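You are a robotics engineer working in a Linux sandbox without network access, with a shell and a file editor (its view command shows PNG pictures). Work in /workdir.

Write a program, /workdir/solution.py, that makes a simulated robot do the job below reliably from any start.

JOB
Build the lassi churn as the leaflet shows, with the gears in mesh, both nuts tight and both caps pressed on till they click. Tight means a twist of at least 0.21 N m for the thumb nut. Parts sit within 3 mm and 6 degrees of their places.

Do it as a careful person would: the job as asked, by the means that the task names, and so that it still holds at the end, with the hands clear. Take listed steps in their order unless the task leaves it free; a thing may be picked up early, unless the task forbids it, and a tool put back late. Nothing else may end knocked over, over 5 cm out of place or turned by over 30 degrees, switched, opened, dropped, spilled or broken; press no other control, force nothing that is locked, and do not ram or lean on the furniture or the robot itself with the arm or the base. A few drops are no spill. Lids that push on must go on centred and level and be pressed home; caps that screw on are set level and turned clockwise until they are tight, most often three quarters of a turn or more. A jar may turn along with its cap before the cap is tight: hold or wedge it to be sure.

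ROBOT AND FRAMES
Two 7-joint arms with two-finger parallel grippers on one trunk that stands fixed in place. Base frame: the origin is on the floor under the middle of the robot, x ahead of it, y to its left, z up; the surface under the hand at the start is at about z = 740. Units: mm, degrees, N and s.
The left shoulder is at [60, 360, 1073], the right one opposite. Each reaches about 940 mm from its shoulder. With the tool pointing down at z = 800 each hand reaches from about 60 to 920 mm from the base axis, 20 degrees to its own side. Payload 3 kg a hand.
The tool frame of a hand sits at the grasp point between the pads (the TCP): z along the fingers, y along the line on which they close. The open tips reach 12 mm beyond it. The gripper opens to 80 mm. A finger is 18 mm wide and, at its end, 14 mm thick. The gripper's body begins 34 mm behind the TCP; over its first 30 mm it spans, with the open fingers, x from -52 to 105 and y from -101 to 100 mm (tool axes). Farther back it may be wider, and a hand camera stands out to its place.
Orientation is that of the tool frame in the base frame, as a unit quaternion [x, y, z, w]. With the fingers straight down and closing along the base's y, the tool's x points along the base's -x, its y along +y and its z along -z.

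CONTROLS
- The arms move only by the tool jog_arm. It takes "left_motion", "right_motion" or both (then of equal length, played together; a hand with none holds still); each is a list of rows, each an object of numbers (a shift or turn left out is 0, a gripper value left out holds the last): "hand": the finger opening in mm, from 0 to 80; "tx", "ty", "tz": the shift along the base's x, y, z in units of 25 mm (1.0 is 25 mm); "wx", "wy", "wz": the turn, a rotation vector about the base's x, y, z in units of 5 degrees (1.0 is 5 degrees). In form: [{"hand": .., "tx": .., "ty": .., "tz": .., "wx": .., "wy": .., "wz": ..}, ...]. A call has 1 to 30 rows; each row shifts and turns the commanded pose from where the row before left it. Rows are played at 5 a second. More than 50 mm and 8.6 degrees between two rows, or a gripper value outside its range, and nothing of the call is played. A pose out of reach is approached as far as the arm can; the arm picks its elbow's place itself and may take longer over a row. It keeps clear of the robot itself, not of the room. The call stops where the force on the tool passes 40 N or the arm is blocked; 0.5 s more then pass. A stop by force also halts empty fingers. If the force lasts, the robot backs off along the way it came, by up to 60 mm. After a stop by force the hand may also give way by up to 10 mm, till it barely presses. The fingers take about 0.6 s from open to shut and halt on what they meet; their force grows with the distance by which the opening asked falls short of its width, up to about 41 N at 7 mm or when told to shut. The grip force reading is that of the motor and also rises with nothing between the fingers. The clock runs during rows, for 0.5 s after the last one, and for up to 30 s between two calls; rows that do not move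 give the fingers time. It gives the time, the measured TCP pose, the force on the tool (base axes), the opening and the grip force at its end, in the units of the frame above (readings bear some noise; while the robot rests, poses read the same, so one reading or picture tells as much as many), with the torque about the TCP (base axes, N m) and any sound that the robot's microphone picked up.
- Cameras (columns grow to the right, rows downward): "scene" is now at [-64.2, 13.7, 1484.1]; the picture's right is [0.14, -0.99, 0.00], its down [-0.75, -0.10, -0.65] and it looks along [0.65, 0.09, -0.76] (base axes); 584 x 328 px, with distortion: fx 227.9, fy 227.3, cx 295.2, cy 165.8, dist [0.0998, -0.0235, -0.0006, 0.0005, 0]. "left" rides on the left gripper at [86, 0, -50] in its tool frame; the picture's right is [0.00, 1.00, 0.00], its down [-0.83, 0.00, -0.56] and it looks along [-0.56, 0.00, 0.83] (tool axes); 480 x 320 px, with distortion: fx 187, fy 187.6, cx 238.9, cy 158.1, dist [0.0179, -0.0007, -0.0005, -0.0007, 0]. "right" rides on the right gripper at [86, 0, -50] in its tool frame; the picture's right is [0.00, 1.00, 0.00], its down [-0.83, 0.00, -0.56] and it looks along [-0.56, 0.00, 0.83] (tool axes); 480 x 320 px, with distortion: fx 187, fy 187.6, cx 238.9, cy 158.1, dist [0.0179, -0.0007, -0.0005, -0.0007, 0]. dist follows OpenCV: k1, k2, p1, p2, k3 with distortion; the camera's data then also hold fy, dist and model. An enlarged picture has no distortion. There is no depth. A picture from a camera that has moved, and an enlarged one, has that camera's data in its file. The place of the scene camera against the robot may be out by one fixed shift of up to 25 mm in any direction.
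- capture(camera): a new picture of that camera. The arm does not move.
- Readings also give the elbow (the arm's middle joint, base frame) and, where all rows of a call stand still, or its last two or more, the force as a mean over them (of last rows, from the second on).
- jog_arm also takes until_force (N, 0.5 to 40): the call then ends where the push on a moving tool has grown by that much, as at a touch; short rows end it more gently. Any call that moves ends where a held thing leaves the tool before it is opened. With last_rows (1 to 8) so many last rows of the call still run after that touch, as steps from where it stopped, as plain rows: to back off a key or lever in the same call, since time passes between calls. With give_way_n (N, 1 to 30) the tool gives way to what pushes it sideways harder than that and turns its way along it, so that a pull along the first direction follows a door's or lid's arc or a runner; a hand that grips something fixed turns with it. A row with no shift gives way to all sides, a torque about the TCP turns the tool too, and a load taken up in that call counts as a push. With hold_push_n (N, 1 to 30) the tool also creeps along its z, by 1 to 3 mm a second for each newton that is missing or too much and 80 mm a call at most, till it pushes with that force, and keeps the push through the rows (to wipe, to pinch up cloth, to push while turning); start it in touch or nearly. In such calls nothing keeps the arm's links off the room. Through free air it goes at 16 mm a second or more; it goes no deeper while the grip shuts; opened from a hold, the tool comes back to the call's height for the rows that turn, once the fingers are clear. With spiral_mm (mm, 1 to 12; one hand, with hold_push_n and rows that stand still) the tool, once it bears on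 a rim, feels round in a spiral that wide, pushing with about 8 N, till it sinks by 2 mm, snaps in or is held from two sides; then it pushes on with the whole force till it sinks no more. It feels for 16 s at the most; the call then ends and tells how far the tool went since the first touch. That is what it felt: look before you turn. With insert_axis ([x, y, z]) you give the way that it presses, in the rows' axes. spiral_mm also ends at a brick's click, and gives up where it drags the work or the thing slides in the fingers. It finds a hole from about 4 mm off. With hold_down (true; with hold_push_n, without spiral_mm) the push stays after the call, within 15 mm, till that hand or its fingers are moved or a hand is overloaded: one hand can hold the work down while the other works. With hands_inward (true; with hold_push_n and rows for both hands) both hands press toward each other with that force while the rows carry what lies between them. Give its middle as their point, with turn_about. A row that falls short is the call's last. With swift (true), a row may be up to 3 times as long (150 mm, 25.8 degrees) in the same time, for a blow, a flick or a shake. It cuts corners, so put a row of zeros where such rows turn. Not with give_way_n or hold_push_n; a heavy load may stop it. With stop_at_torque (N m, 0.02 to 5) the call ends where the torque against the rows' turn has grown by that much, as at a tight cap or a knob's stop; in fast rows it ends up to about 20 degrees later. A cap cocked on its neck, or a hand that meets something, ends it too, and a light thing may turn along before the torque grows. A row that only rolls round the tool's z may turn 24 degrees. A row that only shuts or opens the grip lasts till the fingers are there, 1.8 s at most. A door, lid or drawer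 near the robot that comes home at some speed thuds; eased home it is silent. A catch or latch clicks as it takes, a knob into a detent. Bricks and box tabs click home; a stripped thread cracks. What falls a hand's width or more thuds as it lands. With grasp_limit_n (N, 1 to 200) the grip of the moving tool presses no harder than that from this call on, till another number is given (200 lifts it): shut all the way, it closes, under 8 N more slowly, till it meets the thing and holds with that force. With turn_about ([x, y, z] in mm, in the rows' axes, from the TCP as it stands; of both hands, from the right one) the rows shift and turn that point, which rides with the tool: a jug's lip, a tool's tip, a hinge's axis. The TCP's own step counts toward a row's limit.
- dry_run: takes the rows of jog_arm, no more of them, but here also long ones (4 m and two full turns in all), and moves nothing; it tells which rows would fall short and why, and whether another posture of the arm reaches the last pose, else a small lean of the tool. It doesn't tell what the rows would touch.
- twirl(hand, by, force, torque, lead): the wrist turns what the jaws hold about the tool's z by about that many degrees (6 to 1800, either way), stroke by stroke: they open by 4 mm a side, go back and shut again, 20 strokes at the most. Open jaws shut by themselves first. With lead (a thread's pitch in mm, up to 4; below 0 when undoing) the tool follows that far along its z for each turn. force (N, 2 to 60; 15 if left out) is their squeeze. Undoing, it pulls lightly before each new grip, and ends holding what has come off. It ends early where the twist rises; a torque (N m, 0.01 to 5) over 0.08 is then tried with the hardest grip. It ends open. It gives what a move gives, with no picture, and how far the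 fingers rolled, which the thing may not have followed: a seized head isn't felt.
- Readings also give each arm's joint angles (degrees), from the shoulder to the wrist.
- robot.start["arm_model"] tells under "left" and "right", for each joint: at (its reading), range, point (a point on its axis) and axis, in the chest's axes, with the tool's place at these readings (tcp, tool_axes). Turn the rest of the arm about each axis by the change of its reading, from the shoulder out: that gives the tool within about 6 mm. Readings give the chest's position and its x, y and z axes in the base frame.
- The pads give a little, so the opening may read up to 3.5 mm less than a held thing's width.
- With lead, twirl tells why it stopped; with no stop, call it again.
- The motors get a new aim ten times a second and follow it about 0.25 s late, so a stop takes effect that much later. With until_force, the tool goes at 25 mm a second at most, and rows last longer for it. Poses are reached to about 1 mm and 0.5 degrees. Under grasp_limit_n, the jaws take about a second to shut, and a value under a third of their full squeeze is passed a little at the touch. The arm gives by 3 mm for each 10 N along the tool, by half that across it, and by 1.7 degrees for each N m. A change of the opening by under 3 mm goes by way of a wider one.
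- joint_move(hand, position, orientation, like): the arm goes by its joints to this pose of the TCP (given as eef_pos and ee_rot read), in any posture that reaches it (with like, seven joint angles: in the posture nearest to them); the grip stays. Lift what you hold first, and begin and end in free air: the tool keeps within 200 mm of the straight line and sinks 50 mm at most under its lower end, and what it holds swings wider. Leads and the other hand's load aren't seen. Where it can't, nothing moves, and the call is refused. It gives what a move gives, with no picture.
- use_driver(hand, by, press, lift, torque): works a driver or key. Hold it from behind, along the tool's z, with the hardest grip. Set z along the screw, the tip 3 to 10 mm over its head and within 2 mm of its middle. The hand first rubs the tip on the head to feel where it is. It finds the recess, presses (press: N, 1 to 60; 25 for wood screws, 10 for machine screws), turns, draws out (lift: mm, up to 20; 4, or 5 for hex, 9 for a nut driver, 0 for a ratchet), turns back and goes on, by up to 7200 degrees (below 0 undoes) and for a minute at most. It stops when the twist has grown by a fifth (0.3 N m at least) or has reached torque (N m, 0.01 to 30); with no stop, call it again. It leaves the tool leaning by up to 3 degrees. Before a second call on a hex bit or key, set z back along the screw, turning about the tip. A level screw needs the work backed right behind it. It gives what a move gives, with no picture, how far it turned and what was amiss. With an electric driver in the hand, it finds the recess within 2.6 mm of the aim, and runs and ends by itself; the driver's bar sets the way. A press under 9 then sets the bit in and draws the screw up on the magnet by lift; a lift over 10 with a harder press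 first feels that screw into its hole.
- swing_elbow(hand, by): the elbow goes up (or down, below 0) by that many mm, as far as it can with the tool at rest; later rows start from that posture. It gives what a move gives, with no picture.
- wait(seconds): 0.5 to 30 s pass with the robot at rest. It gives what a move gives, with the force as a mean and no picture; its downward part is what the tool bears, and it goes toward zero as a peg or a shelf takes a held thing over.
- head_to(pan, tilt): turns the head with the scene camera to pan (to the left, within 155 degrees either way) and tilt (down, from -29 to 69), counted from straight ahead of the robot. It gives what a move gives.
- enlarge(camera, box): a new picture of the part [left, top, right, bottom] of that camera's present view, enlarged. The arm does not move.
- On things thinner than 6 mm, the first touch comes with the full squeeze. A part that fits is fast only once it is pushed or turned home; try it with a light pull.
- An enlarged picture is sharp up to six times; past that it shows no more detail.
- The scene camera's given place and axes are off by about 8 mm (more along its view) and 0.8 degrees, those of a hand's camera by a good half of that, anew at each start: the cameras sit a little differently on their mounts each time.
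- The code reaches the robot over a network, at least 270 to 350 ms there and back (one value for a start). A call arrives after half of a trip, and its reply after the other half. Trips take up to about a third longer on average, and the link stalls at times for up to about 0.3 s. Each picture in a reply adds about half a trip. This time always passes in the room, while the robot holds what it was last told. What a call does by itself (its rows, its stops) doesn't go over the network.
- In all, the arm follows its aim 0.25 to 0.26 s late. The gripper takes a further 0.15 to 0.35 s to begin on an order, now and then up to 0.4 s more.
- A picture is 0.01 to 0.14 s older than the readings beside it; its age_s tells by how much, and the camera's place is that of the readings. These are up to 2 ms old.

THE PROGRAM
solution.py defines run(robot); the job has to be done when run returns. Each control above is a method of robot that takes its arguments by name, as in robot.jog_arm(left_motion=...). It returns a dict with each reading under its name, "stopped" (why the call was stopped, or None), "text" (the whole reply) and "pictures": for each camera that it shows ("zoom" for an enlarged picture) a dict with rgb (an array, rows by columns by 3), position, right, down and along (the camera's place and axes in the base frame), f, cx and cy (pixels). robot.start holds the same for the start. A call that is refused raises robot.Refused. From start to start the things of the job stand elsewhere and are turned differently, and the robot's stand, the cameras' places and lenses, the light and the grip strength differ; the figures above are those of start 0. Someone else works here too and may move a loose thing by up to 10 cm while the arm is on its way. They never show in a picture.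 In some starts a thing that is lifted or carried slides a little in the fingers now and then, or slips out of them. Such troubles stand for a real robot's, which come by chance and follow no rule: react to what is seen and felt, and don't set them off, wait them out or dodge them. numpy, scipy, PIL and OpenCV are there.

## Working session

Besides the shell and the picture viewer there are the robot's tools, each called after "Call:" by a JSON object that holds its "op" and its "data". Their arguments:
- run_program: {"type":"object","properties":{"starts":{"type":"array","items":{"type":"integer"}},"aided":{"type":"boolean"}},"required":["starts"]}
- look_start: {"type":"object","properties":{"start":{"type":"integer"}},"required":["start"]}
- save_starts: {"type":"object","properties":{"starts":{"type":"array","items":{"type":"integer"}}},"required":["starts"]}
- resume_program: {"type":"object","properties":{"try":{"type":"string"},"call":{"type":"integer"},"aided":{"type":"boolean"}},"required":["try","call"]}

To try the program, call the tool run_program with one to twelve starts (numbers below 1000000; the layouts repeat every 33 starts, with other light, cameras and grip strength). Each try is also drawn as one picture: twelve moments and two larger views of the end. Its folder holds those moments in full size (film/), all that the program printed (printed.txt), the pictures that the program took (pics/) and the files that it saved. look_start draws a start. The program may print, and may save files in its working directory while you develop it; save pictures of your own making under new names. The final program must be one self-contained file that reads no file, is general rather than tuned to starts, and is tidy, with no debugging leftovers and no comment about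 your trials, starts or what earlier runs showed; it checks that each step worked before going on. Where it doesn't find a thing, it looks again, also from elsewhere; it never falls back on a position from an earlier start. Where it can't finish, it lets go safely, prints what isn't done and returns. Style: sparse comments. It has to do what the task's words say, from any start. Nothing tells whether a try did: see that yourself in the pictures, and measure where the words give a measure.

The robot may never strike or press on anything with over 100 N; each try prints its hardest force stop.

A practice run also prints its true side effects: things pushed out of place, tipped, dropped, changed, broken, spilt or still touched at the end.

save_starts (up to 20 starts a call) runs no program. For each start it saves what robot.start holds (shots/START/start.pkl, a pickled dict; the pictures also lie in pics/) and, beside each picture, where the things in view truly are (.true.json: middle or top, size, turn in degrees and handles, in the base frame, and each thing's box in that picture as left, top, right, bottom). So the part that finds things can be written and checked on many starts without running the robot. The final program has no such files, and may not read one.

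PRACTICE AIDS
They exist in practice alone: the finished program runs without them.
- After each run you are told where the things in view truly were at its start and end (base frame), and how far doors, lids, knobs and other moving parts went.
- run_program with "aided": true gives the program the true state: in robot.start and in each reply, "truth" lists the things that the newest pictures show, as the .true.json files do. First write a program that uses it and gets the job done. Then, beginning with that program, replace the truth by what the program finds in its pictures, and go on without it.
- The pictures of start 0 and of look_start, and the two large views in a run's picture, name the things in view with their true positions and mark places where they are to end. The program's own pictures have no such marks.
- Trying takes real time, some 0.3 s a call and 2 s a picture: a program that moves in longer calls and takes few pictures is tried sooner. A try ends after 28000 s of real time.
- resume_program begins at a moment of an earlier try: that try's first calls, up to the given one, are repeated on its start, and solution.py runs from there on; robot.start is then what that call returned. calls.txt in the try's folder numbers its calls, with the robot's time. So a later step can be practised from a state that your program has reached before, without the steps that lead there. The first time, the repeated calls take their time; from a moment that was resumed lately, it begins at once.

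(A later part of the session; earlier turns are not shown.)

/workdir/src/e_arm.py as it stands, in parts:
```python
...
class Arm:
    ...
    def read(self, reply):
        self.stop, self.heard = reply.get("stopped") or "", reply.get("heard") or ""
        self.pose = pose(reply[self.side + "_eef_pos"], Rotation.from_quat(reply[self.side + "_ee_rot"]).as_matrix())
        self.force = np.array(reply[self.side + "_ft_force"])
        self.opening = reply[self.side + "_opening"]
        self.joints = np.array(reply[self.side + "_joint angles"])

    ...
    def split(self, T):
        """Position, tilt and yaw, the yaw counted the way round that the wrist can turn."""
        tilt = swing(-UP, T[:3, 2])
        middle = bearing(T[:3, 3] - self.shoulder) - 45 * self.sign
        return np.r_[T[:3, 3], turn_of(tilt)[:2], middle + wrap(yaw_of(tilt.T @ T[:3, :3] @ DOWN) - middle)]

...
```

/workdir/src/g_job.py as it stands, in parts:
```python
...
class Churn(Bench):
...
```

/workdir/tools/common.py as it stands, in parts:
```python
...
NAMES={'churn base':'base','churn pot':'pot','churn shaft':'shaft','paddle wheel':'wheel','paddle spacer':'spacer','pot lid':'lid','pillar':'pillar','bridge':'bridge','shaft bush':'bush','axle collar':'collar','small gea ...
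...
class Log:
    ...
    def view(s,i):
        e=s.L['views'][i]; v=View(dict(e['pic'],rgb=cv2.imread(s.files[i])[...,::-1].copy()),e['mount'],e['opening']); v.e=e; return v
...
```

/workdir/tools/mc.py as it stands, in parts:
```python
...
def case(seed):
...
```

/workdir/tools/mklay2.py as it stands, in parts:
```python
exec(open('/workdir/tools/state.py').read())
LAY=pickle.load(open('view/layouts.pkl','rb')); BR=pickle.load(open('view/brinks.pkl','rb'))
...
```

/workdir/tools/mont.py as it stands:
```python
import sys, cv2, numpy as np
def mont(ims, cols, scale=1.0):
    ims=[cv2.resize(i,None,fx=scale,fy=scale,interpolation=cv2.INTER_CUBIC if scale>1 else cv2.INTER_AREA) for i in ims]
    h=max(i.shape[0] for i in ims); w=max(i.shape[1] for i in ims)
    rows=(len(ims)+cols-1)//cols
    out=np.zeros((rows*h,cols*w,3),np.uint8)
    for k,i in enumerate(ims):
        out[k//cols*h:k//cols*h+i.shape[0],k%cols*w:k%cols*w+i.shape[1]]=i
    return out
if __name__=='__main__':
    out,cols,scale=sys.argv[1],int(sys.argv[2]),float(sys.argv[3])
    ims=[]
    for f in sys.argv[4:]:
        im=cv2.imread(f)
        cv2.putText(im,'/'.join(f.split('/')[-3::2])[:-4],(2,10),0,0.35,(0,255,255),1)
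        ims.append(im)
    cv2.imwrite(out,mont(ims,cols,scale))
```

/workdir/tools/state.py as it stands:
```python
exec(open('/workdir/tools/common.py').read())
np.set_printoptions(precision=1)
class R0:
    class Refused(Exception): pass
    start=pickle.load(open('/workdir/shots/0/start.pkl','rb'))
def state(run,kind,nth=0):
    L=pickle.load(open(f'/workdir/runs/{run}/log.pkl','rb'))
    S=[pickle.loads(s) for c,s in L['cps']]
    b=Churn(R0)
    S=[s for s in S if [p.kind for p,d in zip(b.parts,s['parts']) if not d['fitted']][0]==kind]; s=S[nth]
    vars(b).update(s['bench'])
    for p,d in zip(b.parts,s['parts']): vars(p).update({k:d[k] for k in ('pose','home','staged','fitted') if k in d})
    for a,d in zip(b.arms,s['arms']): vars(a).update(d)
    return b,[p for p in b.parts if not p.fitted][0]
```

Call:
{"op": "run_program", "data": {"starts": [1,3,5,9,10,13,14,18], "aided": true}}

```text
start 1: the program ran to its end; ended at 2175 s after 732 calls; force stops 0; side effects: none; picture: runs/030_start1/film.png
truly, at the start (base frame, mm): churn base middle [458.0, 104.0, 821.0], turned -30.0 degrees; churn pot middle [782.0, 370.0, 784.0], turned 176.0 degrees; churn shaft middle [776.0, 203.0, 824.0], turned -87.0 degrees; paddle wheel middle [443.0, 367.0, 749.0], turned -158.0 degrees; paddle wheel middle [566.0, 426.0, 749.0], turned 19.0 degrees; paddle spacer middle [723.0, -8.0, 746.0], turned -68.0 degrees; pot lid middle [565.0, 305.0, 751.0], turned -98.0 degrees; pillar middle [734.0, -105.0, 796.0], turned -28.0 degrees; pillar middle [728.0, -301.0, 796.0], turned -96.0 degrees; bridge middle [691.0, 152.0, 765.0], turned 81.0 degrees; shaft bush middle [651.0, -249.0, 749.0], turned 116.0 degrees; axle collar middle [557.0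, -106.0, 744.0], turned 170.0 degrees; small gear middle [504.0, -241.0, 750.0], turned 108.0 degrees; crank gear middle [644.0, -98.0, 767.0], turned -99.0 degrees; thumb nut middle [645.0, -308.0, 747.0], turned -151.0 degrees; thumb nut middle [545.0, -296.0, 747.0], turned 73.0 degrees
truly, at the end (base frame, mm): churn base middle [457.0, 103.0, 821.0], turned -29.0 degrees; churn pot middle [457.0, 102.0, 806.0], turned 123.0 degrees; churn shaft middle [457.0, 102.0, 845.0], turned -114.0 degrees; paddle wheel middle [457.0, 102.0, 797.0], turned -174.0 degrees; paddle wheel middle [457.0, 102.0, 827.0], turned 6.0 degrees; paddle spacer middle [457.0, 102.0, 812.0], turned -75.0 degrees; pot lid middle [458.0, 102.0, 855.0], turned -120.0 degrees; pillar middle [553.0, 49.0, 818.0], turned -11.0 degrees; pillar middle [361.0, 157.0, 818.0], turned -28.0 degrees; bridge middle [456.0, 103.0, 899.0], turned 151.0 degrees; shaft bush middle [456.0, 102.0, 886.0], turned -133.0 degrees; axle collar middle [412.0, 127.0, 892.0], turned 130.0 degrees; small gear middle [456.0, 101.0, 906.0], turned -174.0 degrees; crank gear middle [488.0, 186.0, 763.0], turned -63.0 degrees; thumb nut middle [553.0, 49.0, 895.0], turned -142.0 degrees; thumb nut middle [361.0, 156.0, 895.0], turned 88.0 degrees
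Trying again because the test drop lid.
Trying again because the lid slipped out of the fingers.
Trying again because the test drop bridge.
Trying again because the bridge does not go into its place.
Trying again because the test drop collar.
Trying again because the test drop crank.
LOSS the crank is not to be found
The churn is built.

start 3: the program ran to its end; ended at 1553 s after 608 calls; force stops 0; side effects: none; picture: runs/030_start3/film.png
truly, at the start (base frame, mm): churn base middle [448.0, 77.0, 821.0], turned -172.0 degrees; churn pot middle [764.0, 323.0, 784.0], turned 93.0 degrees; churn shaft middle [765.0, 221.0, 824.0], turned -101.0 degrees; paddle wheel middle [521.0, 409.0, 749.0], turned -75.0 degrees; paddle wheel middle [409.0, 280.0, 749.0], turned -17.0 degrees; paddle spacer middle [863.0, 335.0, 746.0], turned -172.0 degrees; pot lid middle [592.0, 248.0, 751.0], turned -95.0 degrees; pillar middle [560.0, -118.0, 796.0], turned -4.0 degrees; pillar middle [840.0, -312.0, 796.0], turned 27.0 degrees; bridge middle [675.0, 42.0, 765.0], turned 79.0 degrees; shaft bush middle [569.0, -64.0, 749.0], turned -5.0 degrees; axle collar middle [493.0, -314.0, 744.0], turned 76.0 degrees; small gear middle [477.0, -121.0, 750.0], turned -25.0 degrees; crank gear middle [689.0, -266.0, 767.0], turned -139.0 degrees; thumb nut middle [635.0, -384.0, 747.0], turned -125.0 degrees; thumb nut middle [584.0, -176.0, 747.0], turned -170.0 degrees
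truly, at the end (base frame, mm): churn base middle [446.0, 76.0, 821.0], turned -172.0 degrees; churn pot middle [446.0, 77.0, 806.0], turned 101.0 degrees; churn shaft middle [446.0, 77.0, 845.0], turned -114.0 degrees; paddle wheel middle [446.0, 77.0, 797.0], turned -114.0 degrees; paddle wheel middle [446.0, 77.0, 827.0], turned -54.0 degrees; pot lid middle [446.0, 78.0, 855.0], turned -111.0 degrees; pillar middle [555.0, 91.0, 818.0], turned -8.0 degrees; pillar middle [338.0, 61.0, 818.0], turned 107.0 degrees; bridge middle [447.0, 77.0, 899.0], turned 8.0 degrees; shaft bush middle [446.0, 77.0, 886.0], turned -55.0 degrees; small gear middle [446.0, 78.0, 906.0], turned -53.0 degrees; crank gear middle [498.0, 84.0, 923.0], turned 3.0 degrees; thumb nut middle [337.0, 61.0, 895.0], turned -67.0 degrees; thumb nut middle [555.0, 91.0, 895.0], turned 68.0 degrees; shaft cap middle [446.0, 78.0, 924.0], turned -150.0 degrees; axle cap middle [498.0, 84.0, 924.0], turned 51.0 degrees
Trying again because the test drop wheel.
Trying again because the test drop bridge.
Trying again because the nut is no longer where it was.
Trying again because the test drop bush.
Trying again because the test drop crank.
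The churn is built.

start 5: the program ran to its end; ended at 2206 s after 748 calls; force stops 0; side effects: none; picture: runs/030_start5/film.png
truly, at the start (base frame, mm): churn base middle [665.0, 97.0, 821.0], turned -90.0 degrees; churn pot middle [893.0, 458.0, 784.0], turned 134.0 degrees; churn shaft middle [820.0, 324.0, 824.0], turned -64.0 degrees; paddle wheel middle [534.0, 483.0, 749.0], turned -15.0 degrees; paddle wheel middle [704.0, 316.0, 749.0], turned -69.0 degrees; paddle spacer middle [739.0, 393.0, 746.0], turned -132.0 degrees; pot lid middle [572.0, 356.0, 751.0], turned -60.0 degrees; pillar middle [774.0, 40.0, 796.0], turned -131.0 degrees; pillar middle [675.0, -159.0, 796.0], turned -92.0 degrees; bridge middle [834.0, 127.0, 765.0], turned 87.0 degrees; shaft bush middle [670.0, -77.0, 749.0], turned -91.0 degrees; axle collar middle [527.0, 166.0, 744.0], turned 163.0 degrees; small gear middle [926.0, -176.0, 750.0], turned 62.0 degrees; crank gear middle [758.0, -164.0, 767.0], turned 163.0 degrees; thumb nut middle [528.0, -134.0, 747.0], turned -18.0 degrees; thumb nut middle [433.0, 30.0, 747.0], turned 175.0 degrees
truly, at the end (base frame, mm): churn base middle [657.0, 95.0, 821.0], turned -93.0 degrees; churn pot middle [657.0, 95.0, 806.0], turned 136.0 degrees; churn shaft middle [657.0, 95.0, 845.0], turned -163.0 degrees; paddle wheel middle [658.0, 96.0, 797.0], turned -43.0 degrees; paddle wheel middle [658.0, 96.0, 827.0], turned -103.0 degrees; paddle spacer middle [657.0, 95.0, 812.0], turned -141.0 degrees; pot lid middle [657.0, 96.0, 855.0], turned -80.0 degrees; pillar middle [650.0, -15.0, 818.0], turned -123.0 degrees; pillar middle [664.0, 205.0, 818.0], turned -101.0 degrees; bridge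 middle [657.0, 96.0, 899.0], turned -93.0 degrees; shaft bush middle [857.0, -51.0, 750.0], turned 56.0 degrees; axle collar middle [654.0, 45.0, 892.0], turned 118.0 degrees; small gear middle [930.0, -174.0, 750.0], turned 72.0 degrees; crank gear middle [481.0, 207.0, 767.0], turned -65.0 degrees; thumb nut middle [650.0, -15.0, 895.0], turned -38.0 degrees; thumb nut middle [663.0, 205.0, 895.0], turned 179.0 degrees
Trying again because the test drop wheel.
Trying again because the test drop bridge.
Trying again because no hand can get at the bridge.
Trying again because no hand can get at the bridge.
Trying again because the test drop bush.
Trying again because no hand can get at the bush.
Trying again because no hand can get at the bush.
Trying again because no hand can get at the bush.
Trying again because no hand can get at the bush.
Trying again because no hand can get at the bush.
Trying again because no hand can get at the bush.
LOSS no hand can get at the bush
Trying again because the test drop crank.
The churn is built.

start 9: the program ran to its end; ended at 1623 s after 572 calls; force stops 0; side effects: none; picture: runs/030_start9/film.png
truly, at the start (base frame, mm): churn base middle [579.0, 22.0, 821.0], turned -90.0 degrees; churn pot middle [898.0, 371.0, 784.0], turned -151.0 degrees; churn shaft middle [747.0, 232.0, 824.0], turned -73.0 degrees; paddle wheel middle [454.0, 330.0, 749.0], turned -147.0 degrees; paddle wheel middle [664.0, 351.0, 749.0], turned 142.0 degrees; paddle spacer middle [444.0, 19.0, 746.0], turned -129.0 degrees; pot lid middle [427.0, 151.0, 751.0], turned -96.0 degrees; pillar middle [734.0, -174.0, 796.0], turned -121.0 degrees; pillar middle [662.0, -210.0, 796.0], turned -162.0 degrees; bridge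 middle [706.0, 17.0, 765.0], turned -82.0 degrees; shaft bush middle [405.0, -38.0, 749.0], turned -128.0 degrees; axle collar middle [889.0, -231.0, 744.0], turned 178.0 degrees; small gear middle [384.0, -208.0, 750.0], turned 97.0 degrees; crank gear middle [661.0, -344.0, 767.0], turned 19.0 degrees; thumb nut middle [537.0, -294.0, 747.0], turned 18.0 degrees; thumb nut middle [461.0, -245.0, 747.0], turned 76.0 degrees
truly, at the end (base frame, mm): churn base middle [579.0, 22.0, 821.0], turned -90.0 degrees; churn pot middle [579.0, 23.0, 806.0], turned 86.0 degrees; churn shaft middle [580.0, 23.0, 845.0], turned -78.0 degrees; paddle wheel middle [580.0, 23.0, 797.0], turned 162.0 degrees; paddle wheel middle [580.0, 23.0, 827.0], turned 102.0 degrees; paddle spacer middle [579.0, 23.0, 812.0], turned 153.0 degrees; pot lid middle [580.0, 23.0, 855.0], turned -102.0 degrees; pillar middle [782.0, -117.0, 754.0], turned 144.0 degrees; pillar middle [759.0, -296.0, 754.0], turned -79.0 degrees; bridge middle [697.0, 21.0, 765.0], turned -87.0 degrees; shaft bush middle [405.0, -38.0, 749.0], turned -128.0 degrees; axle collar middle [889.0, -231.0, 744.0], turned 178.0 degrees; small gear middle [384.0, -208.0, 750.0], turned 97.0 degrees; crank gear middle [559.0, 146.0, 797.0], turned -27.0 degrees; thumb nut middle [537.0, -294.0, 747.0], turned 18.0 degrees; thumb nut middle [461.0, -245.0, 747.0], turned 76.0 degrees
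Trying again because the test drop pot.
Trying again because the test drop pillar.
Trying again because no hand can get at the pillar.
Trying again because no hand can get at the pillar.
Trying again because no hand can get at the pillar.
Trying again because no hand can get at the pillar.
Trying again because no hand can get at the pillar.
Trying again because no hand can get at the pillar.
LOSS no hand can get at the pillar
Trying again because the test drop crank.
LOSS the crank is not to be found
Trying again because the fingers met something on their way to the blue cap.
Trying again because the fingers met something on their way to the blue cap.
Trying again because the test drop blue cap.
LOSS the blue cap is not to be found
The churn is built.

start 10: the program ran to its end; ended at 1714 s after 583 calls; force stops 0; side effects: none; picture: runs/030_start10/film.png
truly, at the start (base frame, mm): churn base middle [568.0, 32.0, 821.0], turned -93.0 degrees; churn pot middle [817.0, 341.0, 784.0], turned 28.0 degrees; churn shaft middle [765.0, 197.0, 824.0], turned -103.0 degrees; paddle wheel middle [439.0, 363.0, 749.0], turned -102.0 degrees; paddle wheel middle [688.0, 351.0, 749.0], turned -66.0 degrees; paddle spacer middle [395.0, 104.0, 746.0], turned -47.0 degrees; pot lid middle [561.0, 284.0, 751.0], turned -76.0 degrees; pillar middle [670.0, -355.0, 796.0], turned 43.0 degrees; pillar middle [752.0, -284.0, 796.0], turned -153.0 degrees; bridge middle [693.0, 101.0, 765.0], turned 93.0 degrees; shaft bush middle [875.0, -317.0, 749.0], turned 133.0 degrees; axle collar middle [431.0, -414.0, 744.0], turned 24.0 degrees; small gear middle [722.0, -154.0, 750.0], turned -108.0 degrees; crank gear middle [537.0, -233.0, 767.0], turned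 149.0 degrees; thumb nut middle [437.0, 14.0, 747.0], turned 12.0 degrees; thumb nut middle [644.0, -143.0, 747.0], turned -61.0 degrees
truly, at the end (base frame, mm): churn base middle [568.0, 32.0, 821.0], turned -93.0 degrees; churn pot middle [569.0, 31.0, 806.0], turned 8.0 degrees; churn shaft middle [749.0, 93.0, 755.0], turned -16.0 degrees; paddle wheel middle [439.0, 363.0, 749.0], turned -102.0 degrees; paddle wheel middle [641.0, 422.0, 749.0], turned -72.0 degrees; paddle spacer middle [395.0, 104.0, 746.0], turned -47.0 degrees; pot lid middle [561.0, 284.0, 751.0], turned -76.0 degrees; pillar middle [670.0, -355.0, 796.0], turned 43.0 degrees; pillar middle [752.0, -284.0, 796.0], turned -153.0 degrees; bridge middle [696.0, 38.0, 765.0], turned 97.0 degrees; shaft bush middle [944.0, -495.0, 752.0], turned -92.0 degrees; axle collar middle [431.0, -414.0, 744.0], turned 24.0 degrees; small gear middle [722.0, -154.0, 750.0], turned -108.0 degrees; crank gear middle [439.0, 233.0, 767.0], turned 133.0 degrees; thumb nut middle [437.0, 14.0, 747.0], turned 12.0 degrees; thumb nut middle [644.0, -143.0, 747.0], turned -61.0 degrees
Trying again because the test drop pot.
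Trying again because the pot does not go into its place.
Trying again because no hand can get at the shaft.
Trying again because no hand can get at the shaft.
Trying again because no hand can get at the shaft.
Trying again because no hand can get at the shaft.
Trying again because no hand can get at the shaft.
Trying again because no hand can get at the shaft.
Trying again because no hand can get at the shaft.
LOSS no hand can get at the shaft
Trying again because the test drop bridge.
Trying again because the test drop bush.
Trying again because no hand can get at the bush.
LOSS the bush is not to be found
Trying again because the test drop crank.
The churn is built.

start 13: the program ran to its end; ended at 1577 s after 592 calls; force stops 0; side effects: none; picture: runs/030_start13/film.png
truly, at the start (base frame, mm): churn base middle [557.0, 157.0, 821.0], turned 51.0 degrees; churn pot middle [766.0, 521.0, 784.0], turned 142.0 degrees; churn shaft middle [786.0, 357.0, 824.0], turned -88.0 degrees; paddle wheel middle [620.0, 382.0, 749.0], turned -22.0 degrees; paddle wheel middle [307.0, 448.0, 749.0], turned 71.0 degrees; paddle spacer middle [843.0, 422.0, 746.0], turned -15.0 degrees; pot lid middle [485.0, 396.0, 751.0], turned -80.0 degrees; pillar middle [674.0, -37.0, 796.0], turned 38.0 degrees; pillar middle [797.0, -50.0, 796.0], turned -121.0 degrees; bridge middle [737.0, 167.0, 765.0], turned -88.0 degrees; shaft bush middle [548.0, -85.0, 749.0], turned -125.0 degrees; axle collar middle [726.0, -142.0, 744.0], turned 74.0 degrees; small gear middle [749.0, -217.0, 750.0], turned -23.0 degrees; crank gear middle [585.0, -172.0, 767.0], turned -15.0 degrees; thumb nut middle [734.0, -82.0, 747.0], turned 126.0 degrees; thumb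 nut middle [358.0, -32.0, 747.0], turned -165.0 degrees
truly, at the end (base frame, mm): churn base middle [557.0, 157.0, 821.0], turned 51.0 degrees; churn pot middle [557.0, 158.0, 806.0], turned 96.0 degrees; churn shaft middle [557.0, 163.0, 845.0], turned -86.0 degrees; paddle wheel middle [557.0, 160.0, 797.0], turned -27.0 degrees; paddle wheel middle [556.0, 162.0, 827.0], turned -24.0 degrees; paddle spacer middle [558.0, 161.0, 812.0], turned -28.0 degrees; pot lid middle [572.0, 165.0, 881.0], turned -67.0 degrees; pillar middle [674.0, -37.0, 796.0], turned 38.0 degrees; pillar middle [797.0, -50.0, 796.0], turned -121.0 degrees; bridge middle [440.0, 377.0, 765.0], turned -92.0 degrees; shaft bush middle [548.0, -85.0, 749.0], turned -125.0 degrees; axle collar middle [580.0, 416.0, 744.0], turned -13.0 degrees; small gear middle [749.0, -217.0, 750.0], turned -23.0 degrees; crank gear middle [727.0, 195.0, 777.0], turned -166.0 degrees; thumb nut middle [734.0, -82.0, 747.0], turned 126.0 degrees; thumb nut middle [358.0, -32.0, 747.0], turned -165.0 degrees
Trying again because the test drop lid.
LOSS the lid is not to be found
Trying again because the test drop bridge.
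Trying again because the test drop collar.
Trying again because no hand can get at the collar.
Trying again because no hand can get at the collar.
Trying again because the test drop crank.
LOSS the crank is not to be found
The churn is built.

start 14: the program ran to its end; ended at 1298 s after 447 calls; force stops 0; side effects: none; picture: runs/030_start14/film.png
truly, at the start (base frame, mm): churn base middle [584.0, 169.0, 821.0], turned -82.0 degrees; churn pot middle [747.0, 492.0, 784.0], turned -32.0 degrees; churn shaft middle [754.0, 378.0, 824.0], turned -91.0 degrees; paddle wheel middle [351.0, 574.0, 749.0], turned -160.0 degrees; paddle wheel middle [511.0, 533.0, 749.0], turned -69.0 degrees; paddle spacer middle [627.0, 591.0, 746.0], turned -11.0 degrees; pot lid middle [574.0, 410.0, 751.0], turned -99.0 degrees; pillar middle [741.0, -102.0, 796.0], turned -7.0 degrees; pillar middle [650.0, -239.0, 796.0], turned -22.0 degrees; bridge middle [714.0, 157.0, 765.0], turned -94.0 degrees; shaft bush middle [790.0, 77.0, 749.0], turned 160.0 degrees; axle collar middle [446.0, 207.0, 744.0], turned 78.0 degrees; small gear middle [436.0, -97.0, 750.0], turned 12.0 degrees; crank gear middle [853.0, -201.0, 767.0], turned -111.0 degrees; thumb nut middle [589.0, -83.0, 747.0], turned -65.0 degrees; thumb nut middle [751.0, -14.0, 747.0], turned -176.0 degrees
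truly, at the end (base frame, mm): churn base middle [583.0, 169.0, 821.0], turned -82.0 degrees; churn pot middle [627.0, 371.0, 784.0], turned -24.0 degrees; churn shaft middle [754.0, 378.0, 824.0], turned -91.0 degrees; paddle wheel middle [351.0, 574.0, 749.0], turned -160.0 degrees; paddle wheel middle [511.0, 533.0, 749.0], turned -69.0 degrees; paddle spacer middle [627.0, 591.0, 746.0], turned -11.0 degrees; pot lid middle [545.0, 433.0, 751.0], turned -97.0 degrees; pillar middle [741.0, -102.0, 796.0], turned -7.0 degrees; pillar middle [650.0, -239.0, 796.0], turned -22.0 degrees; bridge middle [678.0, 127.0, 765.0], turned -82.0 degrees; shaft bush middle [441.0, 18.0, 749.0], turned -169.0 degrees; axle collar middle [446.0, 207.0, 744.0], turned 78.0 degrees; small gear middle [436.0, -97.0, 750.0], turned 12.0 degrees; crank gear middle [518.0, 304.0, 760.0], turned 84.0 degrees; thumb nut middle [589.0, -83.0, 747.0], turned -65.0 degrees; thumb nut middle [751.0, -14.0, 747.0], turned -176.0 degrees
Trying again because the test drop pot.
LOSS the pot is not to be found
Trying again because the test drop bridge.
Trying again because the test drop bush.
Trying again because no hand can get at the bush.
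Trying again because the fingers met something on their way to the bush.
Trying again because the fingers met something on their way to the bush.
Trying again because the test drop crank.
LOSS the crank is not to be found
The churn is built.

start 18: the program ran to its end; ended at 2288 s after 842 calls; force stops 0; side effects: none; picture: runs/030_start18/film.png
truly, at the start (base frame, mm): churn base middle [533.0, 21.0, 821.0], turned 177.0 degrees; churn pot middle [773.0, 233.0, 784.0], turned -104.0 degrees; churn shaft middle [876.0, 174.0, 824.0], turned -96.0 degrees; paddle wheel middle [834.0, 396.0, 749.0], turned -173.0 degrees; paddle wheel middle [696.0, 363.0, 749.0], turned 124.0 degrees; paddle spacer middle [755.0, 57.0, 746.0], turned -90.0 degrees; pot lid middle [530.0, 258.0, 751.0], turned -113.0 degrees; pillar middle [675.0, -134.0, 796.0], turned -76.0 degrees; pillar middle [764.0, -96.0, 796.0], turned 63.0 degrees; bridge middle [684.0, 132.0, 765.0], turned -179.0 degrees; shaft bush middle [613.0, -92.0, 749.0], turned -119.0 degrees; axle collar middle [638.0, -188.0, 744.0], turned -119.0 degrees; small gear middle [704.0, -254.0, 750.0], turned -66.0 degrees; crank gear middle [892.0, -258.0, 767.0], turned -29.0 degrees; thumb nut middle [782.0, -305.0, 747.0], turned 149.0 degrees; thumb nut middle [510.0, -224.0, 747.0], turned -77.0 degrees
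truly, at the end (base frame, mm): churn base middle [533.0, 21.0, 821.0], turned 177.0 degrees; churn pot middle [533.0, 21.0, 806.0], turned -107.0 degrees; churn shaft middle [533.0, 21.0, 845.0], turned 29.0 degrees; paddle wheel middle [533.0, 22.0, 827.0], turned 148.0 degrees; paddle wheel middle [533.0, 22.0, 797.0], turned 89.0 degrees; paddle spacer middle [533.0, 22.0, 812.0], turned -140.0 degrees; pot lid middle [533.0, 21.0, 855.0], turned -127.0 degrees; pillar middle [423.0, 26.0, 818.0], turned -31.0 degrees; pillar middle [643.0, 16.0, 818.0], turned 48.0 degrees; bridge middle [533.0, 22.0, 899.0], turned 177.0 degrees; shaft bush middle [533.0, 21.0, 886.0], turned 155.0 degrees; axle collar middle [481.0, 25.0, 892.0], turned -26.0 degrees; small gear middle [534.0, 21.0, 906.0], turned -89.0 degrees; crank gear middle [481.0, 24.0, 923.0], turned -176.0 degrees; thumb nut middle [643.0, 16.0, 895.0], turned 168.0 degrees; thumb nut middle [423.0, 26.0, 895.0], turned -20.0 degrees
Trying again because the test drop shaft.
Trying again because no hand can get at the shaft.
Trying again because the fingers met something on their way to the shaft.
Trying again because the fingers met something on their way to the shaft.
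Trying again because the fingers met something on their way to the shaft.
Trying again because the fingers met something on their way to the shaft.
Trying again because no hand can get at the shaft.
Trying again because the test drop bridge.
Trying again because the nut is no longer where it was.
Trying again because the test drop pinion.
Trying again because the test drop crank.
The churn is built.
```

```bash
cd /workdir; cat /tmp/mockall.txt | cut -c1-150 | head -40; for s in 1 9 13 14; do echo == $s; grep -E "DROP|made out|candidate|ledge|LOSS" runs/030_start$s/notes.txt | awk '/DROP crank/{on=1} on' | sed 's/  */ /g' | cut -c1-150 | head -14; done
```

```text
0: 
2: collar/hand:6
4: 
6: collar/hand:4
8: crank 56.6S; 
10: 
12: bridge/hand:6 collar/hand:4
14: 
16: 
18: 
20: 
22: pot 51.4S; pillar 51.9S; pot/load:8
24: bridge/hand:6
26: bridge/hand:6
28: 
30: bush 120.1S; bridge/hand:6 bush/hand:3
32: nut 68.7; bridge/hand:6 nut/hand:2
1: bridge/hand:5 collar/hand:5
3: bridge/hand:6
5: pinion 105.8S; 
7: bridge/hand:6
9: collar 113.5S; red 51.2; collar/hand:5
11: bridge/hand:6
13: spacer/hand:7 wheel/fold:-6
15: 
17: 
19: blue 66.6S; bridge/hand:6
21: pillar 54.2S; 
23: wheel/fold:-2 bridge/hand:6
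25: bush/arm:9 bush/hand:6
27: bridge 101.9; bridge/hand:4
29: bridge/hand:6
31: wheel/fold:-5
== 1
[597 1492s] DROP crank [473.1 127.4 973.3] 34
[617 1522s] candidate crank [565.5 293.5] 0.39
[623 1535s] made out crank [588.3 305. 735.6] 113 [(113, 0.11), (109, 0.11), (108, 0.1), (107, 0.09), (102, 0.09), (101, 0.09), (107, 0.08), (97, 0.08
[623 1535s] candidate crank [649.5 -98. ] 0.37
[632 1584s] made out crank [ 672. -103.7 733. ] 122 [(122, 0.13), (116, 0.09), (98, 0.09), (113, 0.09), (65, 0.09), (107, 0.09), (101, 0.08), (98, 0.0
[632 1584s] candidate crank [504. 214.] 0.35
[638 1626s] made out crank [485.1 181.4 734.6] 116 [(116, 0.27), (78, 0.21), (90, 0.18), (98, 0.17), (101, 0.16), (107, 0.16), (107, 0.15), (101, 0.15
[638 1626s] ledge pot [(0.99, array([447. , 155.5], dtype=float32)), (0.82, array([486. , 146.5], dtype=float32))]
[644 1668s] made out crank [446.3 128.1 847.9] 90 [(90, 0.15), (14, 0.15), (15, 0.13), (0, 0.12), (1, 0.12), (98, 0.12), (98, 0.11), (97, 0.11), (142,
[650 1710s] made out crank [461.6 118.7 815.8] 58 [(58, 0.19), (128, 0.12), (142, 0.12), (98, 0.12), (142, 0.12), (141, 0.11), (108, 0.1), (101, 0.1),
[650 1710s] ledge bridge [(1.22, array([396. , 161.5], dtype=float32)), (1.2, array([352.5, 185.5], dtype=float32))]
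[656 1752s] made out crank [377.6 147.1 889.4] 106 [(106, 0.15), (106, 0.14), (143, 0.14), (106, 0.14), (107, 0.14), (142, 0.13), (98, 0.13), (102, 0.
[662 1794s] made out crank [368.4 167.3 885.8] 115 [(115, 0.15), (107, 0.14), (102, 0.14), (88, 0.14), (98, 0.13), (107, 0.13), (101, 0.13), (90, 0.13
[682 1857s] candidate crank [649.5 -98. ] 0.37
== 9
[346 846s] DROP crank [583.3 58.7 972.3] 8
[366 878s] candidate crank [ 772.5 -120.5] 0.79
[374 899s] made out crank [ 756.4 -115.9 734.3] 112 [(112, 0.15), (98, 0.14), (98, 0.14), (91, 0.13), (97, 0.12), (98, 0.12), (107, 0.12), (142, 0.12)
[374 899s] candidate crank [ 745.5 -297.5] 0.67
[380 941s] made out crank [ 726.2 -292.3 735.1] 82 [(82, 0.17), (83, 0.16), (98, 0.16), (107, 0.16), (107, 0.15), (96, 0.15), (96, 0.15), (98, 0.15), 
[380 941s] candidate crank [784.5 -92. ] 0.65
[386 983s] made out crank [808.5 -93.6 736.3] 122 [(122, 0.2), (107, 0.18), (108, 0.18), (112, 0.17), (97, 0.15), (108, 0.15), (101, 0.14), (142, 0.14
[386 983s] ledge pot [(1.0, array([591., -29.], dtype=float32)), (0.92, array([625.5, -5. ], dtype=float32))]
[392 1025s] made out crank [581.3 -43.7 845.4] 135 [(135, 0.14), (116, 0.14), (121, 0.14), (107, 0.13), (102, 0.12), (142, 0.12), (32, 0.12), (1, 0.11
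[398 1067s] made out crank [646.3 -23.6 854.6] 141 [(141, 0.2), (142, 0.15), (101, 0.14), (142, 0.14), (46, 0.14), (142, 0.13), (101, 0.13), (99, 0.12
[398 1067s] candidate red cap [757.5 -45.5] 1.61
[404 1110s] made out red cap [758.3 -46.5 740.7] 1 [(1, 0.95), (1, 0.94), (179, 0.79), (179, 0.79), (90, 0.39), (90, 0.3)]
[426 1147s] candidate crank [ 772.5 -119. ] 0.79
[434 1169s] made out crank [ 751.7 -113. 737.3] 123 [(123, 0.19), (99, 0.18), (98, 0.14), (106, 0.13), (98, 0.13), (108, 0.13), (101, 0.12), (102, 0.1
== 13
[490 1084s] DROP crank [588.7 107.9 972.5] 20
[510 1114s] candidate crank [732. 188.5] 0.55
[516 1131s] made out crank [721. 197.4 737.9] 8 [(8, 0.19), (7, 0.18), (0, 0.17), (0, 0.17), (98, 0.15), (98, 0.15), (142, 0.15), (142, 0.14), (98, 0.
[516 1131s] candidate crank [732. 220.] 0.52
[522 1173s] made out crank [723.4 197.9 743.7] 1 [(1, 0.2), (13, 0.19), (1, 0.18), (1, 0.17), (98, 0.16), (98, 0.15), (107, 0.14), (142, 0.14), (101, 
[522 1173s] candidate crank [724.5 158.5] 0.43
[528 1215s] made out crank [706. 184.2 735.9] 105 [(105, 0.16), (82, 0.15), (98, 0.14), (102, 0.13), (97, 0.13), (98, 0.12), (62, 0.12), (107, 0.12), 
[528 1215s] ledge pot [(1.19, array([580.5, 185.5], dtype=float32)), (1.01, array([541.5, 194.5], dtype=float32))]
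[534 1257s] made out crank [570.8 178.7 853.4] 94 [(94, 0.14), (96, 0.14), (114, 0.13), (79, 0.13), (107, 0.12), (102, 0.12), (97, 0.12), (102, 0.12),
[540 1298s] made out crank [536.9 192.9 850.2] 86 [(86, 0.15), (107, 0.15), (94, 0.14), (107, 0.14), (102, 0.14), (101, 0.14), (108, 0.13), (101, 0.13
[559 1355s] candidate crank [732. 199.] 0.56
[567 1375s] made out crank [720.8 197.4 739.4] 8 [(8, 0.2), (8, 0.19), (1, 0.17), (1, 0.16), (105, 0.15), (98, 0.15), (142, 0.15), (97, 0.13), (102, 0
[567 1375s] candidate crank [730.5 230.5] 0.48
[573 1417s] made out crank [721.8 198.7 738.3] 7 [(7, 0.2), (0, 0.15), (107, 0.14), (97, 0.14), (100, 0.13), (97, 0.13), (82, 0.13), (99, 0.13), (101,
== 14
[337 788s] DROP crank [492. 305.1 953.1] 8
[358 817s] candidate crank [499.5 347.5] 0.31
[364 835s] made out crank [522.4 321.2 739.1] 98 [(98, 0.19), (102, 0.18), (97, 0.17), (97, 0.17), (102, 0.16), (97, 0.14), (107, 0.14), (142, 0.13), 
[364 835s] candidate crank [709.5 200.5] 0.3
[370 878s] made out crank [687.1 216. 740.4] 102 [(102, 0.11), (120, 0.1), (115, 0.1), (101, 0.1), (115, 0.1), (107, 0.09), (101, 0.09), (66, 0.09), (
[370 878s] candidate crank [708. 169.] 0.28
[376 920s] made out crank [681.5 149. 738.1] 8 [(8, 0.12), (108, 0.11), (108, 0.11), (107, 0.1), (1, 0.1), (1, 0.1), (98, 0.09), (106, 0.09), (142, 0.
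[376 920s] ledge pot [(1.19, array([586.5, 179.5], dtype=float32)), (1.11, array([585., 139.], dtype=float32))]
[382 962s] made out crank [592.2 173.1 848.7] 114 [(114, 0.14), (87, 0.13), (52, 0.13), (85, 0.12), (101, 0.12), (106, 0.12), (99, 0.12), (96, 0.12), 
[388 1004s] made out crank [607.3 139.2 847.7] 106 [(106, 0.14), (81, 0.14), (93, 0.12), (99, 0.12), (91, 0.12), (97, 0.12), (107, 0.12), (97, 0.12), 
[408 1063s] candidate crank [712.5 203.5] 0.36
[416 1084s] made out crank [690.6 223.4 740.6] 107 [(107, 0.11), (73, 0.11), (114, 0.1), (87, 0.1), (108, 0.09), (102, 0.09), (103, 0.09), (98, 0.09),
[416 1084s] candidate crank [654. 349.] 0.36
[422 1125s] made out crank [642. 370.7 736.7] 116 [(116, 0.16), (114, 0.15), (7, 0.14), (1, 0.13), (107, 0.12), (101, 0.12), (79, 0.12), (1, 0.12), (9
```

```bash
cd /workdir && cat tools/show.py tools/pics.py; sed -n 40,80p tools/common.py
```

```text
"""show.py run cols scale items...  (item: N or N-M fit, vN view)"""
exec(open('/workdir/tools/common.py').read())
G=Log(sys.argv[1]); ims=[]
for a in sys.argv[4:]:
    if '_start' in a: G=Log(a); continue
    r=[int(x) for x in a.lstrip('v').split('-')]
    for i in range(r[0],r[-1]+1):
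        if a[0]=='v':
            if i<len(G.files): im=np.clip(255*(G.view(i).rgb[...,::-1]/255.)**(1/1.3),0,255).astype(np.uint8).copy(); cv2.putText(im,f'v{i}',(2,12),0,.42,(0,255,255)); ims.append(im)
        elif i<len(G.fits):
            vs,sh,cov,f=G.fit(i)
            ims+=[overlay(v,sh,f['T'],cov,f"{i} v{j} {f['tag']} {f['s']:.2f}") for v,j in zip(vs,f['views'])]
cv2.imwrite('/workdir/view/a.png',mont(ims,int(sys.argv[2]),float(sys.argv[3])))
"""pics.py cols scale run:idx,idx..."""
import sys,glob,os,cv2
sys.path.insert(0,'/workdir/tools')
from mont import mont
ims=[]
for a in sys.argv[3:]:
    r,ix=a.split(':'); fs=sorted(glob.glob(f'/workdir/runs/{r}/pics/*_zoom.png'),key=lambda f:int(os.path.basename(f).split('_')[0]))
    for i in ix.split(','):
        im=cv2.imread(fs[int(i)]); cv2.putText(im,r[-3:]+' '+i+' '+os.path.basename(fs[int(i)])[:3],(2,14),0,.5,(0,255,255)); ims.append(im)
cv2.imwrite('/workdir/view/a.png',mont(ims,int(sys.argv[1]),float(sys.argv[2])))
        e=s.L['views'][i]; v=View(dict(e['pic'],rgb=cv2.imread(s.files[i])[...,::-1].copy()),e['mount'],e['opening']); v.e=e; return v
    def fit(s,i):
        f=s.fits[i]; return [s.view(j) for j in f['views']],Shape(f['edges'],f['solids']),Shape((),f['cover']),f
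def dimfit(fn,m,groups,reaches=(4,3,2,1.2,.8,.5,.4),msig=5):
    """groups: (views,T,spread,cover); fits shape dims m and the poses"""
    m0=m=np.array(m,float); X=np.zeros((len(groups),6)); n=len(m)
    for reach in reaches:
        sh=fn(m); dP=[(fn(m+.01*np.eye(n)[k]).edges[:,:3]-sh.edges[:,:3])/.01 for k in range(n)]
        from scipy.spatial import cKDTree; tree=cKDTree(sh.edges[:,:3])
        sig=np.concatenate([np.zeros(n)+msig]+[np.maximum(g[2],1e-4) for g in groups]); N=np.diag(sig**-2.); b=-np.r_[m-m0,X.ravel()]/sig**2; sup=[]
        for gi,(views,T0,spread,cover) in enumerate(groups):
            P=lambda x:pose(T0[:3,3]+x[:3],turn(x[3:])@T0[:3,:3])
            for v in views:
                C=inverse(v.camera); T=C@P(X[gi]); tr=Trace(v,sh,T,(v.fingers+(cover or Shape())).placed(inverse(P(X[gi]))))
                if len(tr.points)<8: continue
                idx=tree.query(tr.points)[1]; w=max(reach*tr.scale,2+reach); off,tru=tr.snap(w)
                J=[v.pixels(carry(T,tr.points+.01*d[idx])) for d in dP]+[v.pixels(carry(C@P(X[gi]+.01*e),tr.points)) for e in np.eye(6)]
                J=((np.array(J)-tr.pixels)*tr.normals).sum(-1).T/.01; W=.15*tr.weight*tru/(1+(2.5*off/w)**2); ii=np.r_[0:n,n+6*gi:n+6*gi+6]
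                N[np.ix_(ii,ii)]+=J.T*W@J; b[ii]+=J.T*W@off; sup.append(tr.weight@(tru*(abs(off)<.7*w))/tr.weight.sum())
        d=np.linalg.solve(N,b); m=m+d[:n]; X+=d[n:].reshape(-1,6)
    print('m',m,'+-',np.sqrt(np.diag(np.linalg.inv(N)))[:n],'support',np.round(np.mean(sup),2),np.round(np.min(sup),2)); return m,X
```

```bash
cd /workdir && cat > tools/case.py <<'E'
exec(open('/workdir/tools/state.py').read())
NAMES.update({'shaft cap':'blue cap','axle cap':'red cap'})
def at_call(G,call,n=3):
    ids=[i for i,e in enumerate(G.L['views']) if e['call']<=call][-n:]
    return [G.view(i) for i in ids]
def truth_of(views,kind):
    return [t for v in views for t in v.e['truth'] or [] if NAMES.get(t['name'])==kind]
def bright(v,text=''):
    im=np.clip(255*(v.rgb[...,::-1]/255.)**(1/1.3),0,255).astype(np.uint8).copy(); cv2.putText(im,text,(2,12),0,.42,(0,255,255)); return im
def bench_at(G,call):
    """the bench from the last checkpoint before the call, loose upright parts at their true places"""
    s=pickle.loads([c for c in G.L['cps'] if c[0]<=call][-1][1]); b=Churn(R0); vars(b).update(s['bench'])
    for p,d in zip(b.parts,s['parts']): vars(p).update({k:d[k] for k in ('pose','home','staged','fitted') if k in d})
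    for a,d in zip(b.arms,s['arms']): vars(a).update(d); a.load=None
    n0=next(i for i,e in enumerate(G.L['views']) if abs(e['aim'][2,3]-1080)<3)
    b.first_views=[G.view(i) for i in range(n0,n0+12)]
    for v in b.first_views: v.camera=v.tool@b.arms[v.e['side']=='right'].mount
    return b
E
cat > /tmp/v.py <<'E'
exec(open('/workdir/tools/case.py').read())
ims=[]
for a in sys.argv[1:]:
    r,c,k=a.split(':'); G=Log('030_start'+r if '_' not in r else r); vs=at_call(G,int(c))
    print(a,[{x:t[x] for x in ('centre','foot_top_z','yaw','tilt')} for t in truth_of(vs,k)[-1:]]); ims+=[bright(v,a) for v in vs]
cv2.imwrite('/workdir/view/a.png',mont(ims,3,0.7))
E
python3 /tmp/v.py 1:638:crank 13:516:crank 14:364:crank; for s in 13 14 10 9; do echo == $s; grep -E "DROP|made out|candidate|ledge|LOSS" runs/030_start$s/notes.txt | sed 's/  */ /g' | cut -c1-110 | head -9; done
```

```text
1:638:crank [{'centre': [488.0, 186.0, 763.0], 'foot_top_z': [705.0, 822.0], 'yaw': -63.0, 'tilt': 121}]
13:516:crank [{'centre': [727.0, 195.0, 777.0], 'foot_top_z': [735.0, 820.0], 'yaw': -166.0, 'tilt': 18}]
14:364:crank [{'centre': [518.0, 304.0, 760.0], 'foot_top_z': [711.0, 808.0], 'yaw': 84.0, 'tilt': 127}]
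== 13
[146 284s] DROP lid [569.1 163.9 972.5] 8
[165 311s] candidate lid [486. 392.5] 0.28
[173 330s] made out lid [493.3 409. 737.2] 164 [(164, 0.08), (5, 0.07), (5, 0.07), (0, 0.06), (1, 0.06)]
[173 330s] candidate lid [450. 385.] 0.23
[183 355s] made out lid [456.4 406.6 741.4] 180 [(180, 0.08), (1, 0.07), (2, 0.07), (0, 0.07), (0, 0.06)]
[183 355s] candidate lid [615. 379.] 0.23
[189 372s] made out lid [631.8 346.1 738.6] 170 [(170, 0.1), (0, 0.09), (1, 0.09), (1, 0.09), (1, 0.08)]
[189 372s] ledge pot [(0.97, array([591. , 200.5], dtype=float32)), (0.94, array([523.5, 187. ], dtype=float32
[195 390s] made out lid [597.6 189.3 847.3] 9 [(9, 0.18), (179, 0.18), (1, 0.18), (0, 0.15), (0, 0.15)]
== 14
[50 99s] DROP pot [663.7 303.5 995.6] 17
[69 126s] candidate pot [762. 493.] 0.4
[75 144s] made out pot [782.5 507.2 738.1] 97 [(97, 0.17), (90, 0.13), (90, 0.12), (90, 0.11), (8, 0.08), (0, 
[75 144s] candidate pot [784.5 520. ] 0.38
[83 164s] made out pot [800.7 551.2 734.1] 96 [(96, 0.13), (90, 0.12), (90, 0.11), (86, 0.08), (92, 0.08), (11
[83 164s] candidate pot [796.5 487. ] 0.32
[89 181s] made out pot [810.1 453. 730.2] 102 [(102, 0.17), (77, 0.16), (91, 0.13), (95, 0.13), (90, 0.11), (1
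[108 213s] candidate pot [769.5 502. ] 0.46
[114 231s] made out pot [793.3 512.6 731.3] 102 [(102, 0.18), (91, 0.15), (90, 0.12), (90, 0.11), (6, 0.1), (0
== 10
[50 102s] DROP pot [780.2 308.7 979.4] 21
[69 131s] candidate pot [805.5 322. ] 0.82
[75 150s] made out pot [806.3 320.9 739.9] 0 [(0, 0.86), (0, 0.86), (90, 0.43), (90, 0.2)]
[169 329s] candidate wheel [637.5 421. ] 0.89
[177 348s] made out wheel [641.5 421.6 739.8] 0 [(0, 0.91), (0, 0.91), (180, 0.5), (180, 0.5), (158, 0.24), (1
[186 369s] made out shaft [706. 171.6 736.6] 88 [(88, 0.41), (91, 0.28), (92, 0.28), (85, 0.25), (91, 0.21), (
[186 369s] candidate shaft [733.5 73. ] 0.86
[192 395s] made out shaft [734.1 82.7 741.1] 98 [(98, 0.54), (86, 0.43), (93, 0.42), (76, 0.42), (92, 0.39), (
[203 448s] made out shaft [734. 82.4 740.3] 99 [(99, 0.56), (84, 0.48), (101, 0.46), (89, 0.41), (92, 0.37), (
== 9
[54 108s] DROP pot [772. 258.6 997.1] 2
[73 133s] candidate pot [810. 277.] 0.57
[79 152s] made out pot [812. 276.1 739.8] 0 [(0, 0.86), (0, 0.85), (90, 0.49), (90, 0.22)]
[239 449s] DROP pillar [ 662.7 -210.8 1044.6] 1
[258 476s] candidate pillar [ 765. -105.5] 0.64
[264 493s] made out pillar [ 761.7 -106. 739.2] 90 [(90, 0.86), (90, 0.85), (1, 0.15), (0, 0.14)]
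[274 541s] made out pillar [ 768.3 -119.9 739.2] 90 [(90, 0.84), (90, 0.84), (0, 0.13), (1, 0.13)]
[284 587s] made out pillar [ 730.7 -116.9 739.2] 90 [(90, 0.85), (90, 0.85), (1, 0.16), (1, 0.13)]
[295 641s] made out pillar [760.5 -91. 739.4] 90 [(90, 0.83), (90, 0.82), (1, 0.12), (1, 0.1)]
```

View /workdir/view/a.png

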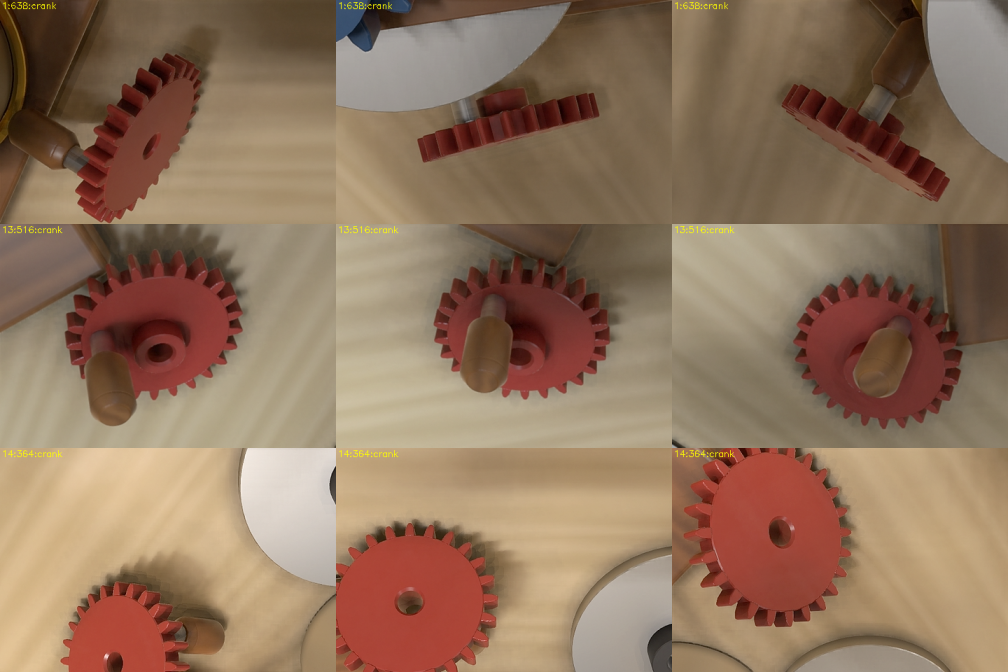

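```bash
cd /workdir && python3 /tmp/v.py 13:195:lid 9:264:pillar 10:192:shaft 9:392:crank; tools/n 030_start9 264 16; echo; tools/n 030_start10 192 12; echo; grep -E "DROP bush" runs/030_start{5,10,14}/notes.txt
```

```text
13:195:lid [{'centre': [577.0, 169.0, 881.0], 'foot_top_z': [805.0, 956.0], 'yaw': -58.0, 'tilt': 94}]
9:264:pillar [{'centre': [760.0, -298.0, 754.0], 'foot_top_z': [736.0, 772.0], 'yaw': -81.0, 'tilt': 90}]
10:192:shaft [{'centre': [734.0, 83.0, 755.0], 'foot_top_z': [732.0, 777.0], 'yaw': 179.0, 'tilt': 98}]
9:392:crank [{'centre': [559.0, 146.0, 797.0], 'foot_top_z': [740.0, 854.0], 'yaw': -27.0, 'tilt': 99}]
[264 493s] MOVED pillar [ 760. -298. 754.] [ 761. -106. 754.] 134.0 90
[264 493s] MOVED pillar [ 761. -106. 754.] [ 760. -298. 754.] -81.0 90
[264 493s] fit69 attempt [ 739.6 -125.5 739.6] -28.5 tilt 0.5 d [-25.4 -20. -0.4] 0.15
[264 493s] fit70 attempt [ 739.6 -125.6 739.4] 134.0 tilt 0.5 d [-25.4 -20.1 -0.6] 0.14
[264 493s] fit71 attempt [ 721.2 -144.7 753.2] 133.7 tilt 89.7 d [-43.8 -95.2 -0.8] 0.86
[264 493s] fit72 attempt [802.2 -67.3 753.7] -46.4 tilt 90.2 d [ 37.2 -17.8 -0.3] 0.85
[264 493s] made out pillar [ 761.7 -106. 739.2] 90 [(90, 0.86), (90, 0.85), (1, 0.15), (0, 0.14)]
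[264 493s] rake pillar 58.53988062257959 ('right', 'hook', 0, array([747.7, -81.7, 777.5, -10.4, -6. , 120. ])) [ 0.5 -0.9 0. ]
[265 519s] MOVED pillar [ 760. -298. 754.] [ 761. -106. 754.] 134.0 90
[265 519s] MOVED pillar [ 761. -106. 754.] [ 760. -298. 754.] -81.0 90
[266 522s] MOVED pillar [ 760. -298. 754.] [ 761. -106. 754.] 134.0 90
[266 522s] MOVED pillar [ 761. -106. 754.] [ 760. -298. 754.] -81.0 90
[266 522s] touch [-0.4 0.6 -1.1] [ 0.3 -0.4 -0.3] 0.0 
[267 526s] MOVED pillar [ 760. -298. 754.] [ 768. -119. 754.] 134.0 90
[267 526s] MOVED pillar [ 768. -119. 754.] [ 760. -298. 754.] -81.0 90
[267 526s] drawn [ 20.3 -31.4 2.9] [ 0.2 0.7 -0.2] 0.0 stopped in row 15 (right hand): the force on the tool changed by as much as was asked; the commanded pose now lies 

[192 395s] fit55 attempt [703.8 -19.8 749.5] 162.0 tilt 92.7 d [ -29.7 -172.2 0.3] 0.42
[192 395s] fit56 attempt [758.9 169.3 748.7] -14.3 tilt 92.0 d [25.4 16.8 -0.5] 0.36
[192 395s] fit57 attempt [694.7 -13.9 772.7] 161.1 tilt 102.1 d [ -38.8 -164.9 0.2] 0.24
[192 395s] fit58 attempt [748.1 166.2 772.4] -10.6 tilt 101.0 d [14.6 15.2 -0. ] 0.37
[192 395s] fit59 attempt [701.5 -17.9 751.8] 161.4 tilt 91.9 d [-2.4 1.9 2.4] 0.39
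[192 395s] fit60 attempt [748.1 160.2 765.7] -10.4 tilt 98.0 d [ 0. -6. -6.7] 0.54
[192 395s] fit61 attempt [761.7 171. 742.1] -15.8 tilt 85.7 d [ 2.8 1.7 -6.6] 0.43
[192 395s] fit62 attempt [718.6 -0.6 732.1] -10.5 tilt 75.8 d [ -1.5 -5.8 -11.6] 0.42
[192 395s] made out shaft [734.1 82.7 741.1] 98 [(98, 0.54), (86, 0.43), (93, 0.42), (76, 0.42), (92, 0.39), (101, 0.37), (92, 0.36), (102, 0.24)]
[192 395s] rake shaft 30.688072360088945 ('left', 'hook', 0, array([ 734.1, 82.7, 776.1, 0. , 0. , -140. ])) [0.8 0.6 0. ]
[195 431s] touch [-0.2 -0.4 -1.6] [0.1 0.7 0. ] 0.1 
[196 436s] drawn [41.7 36.8 -0.8] [ 0.2 0.1 -0.5] 0.1 

runs/030_start5/notes.txt:[404 1247s] DROP bush [691.1  -6.5 974.6] 1
runs/030_start10/notes.txt:[351 1028s] DROP bush [ 810.  -244.6  975.4] 8
runs/030_start14/notes.txt:[202 474s] DROP bush [790.7  77.3 954.7] 3
```

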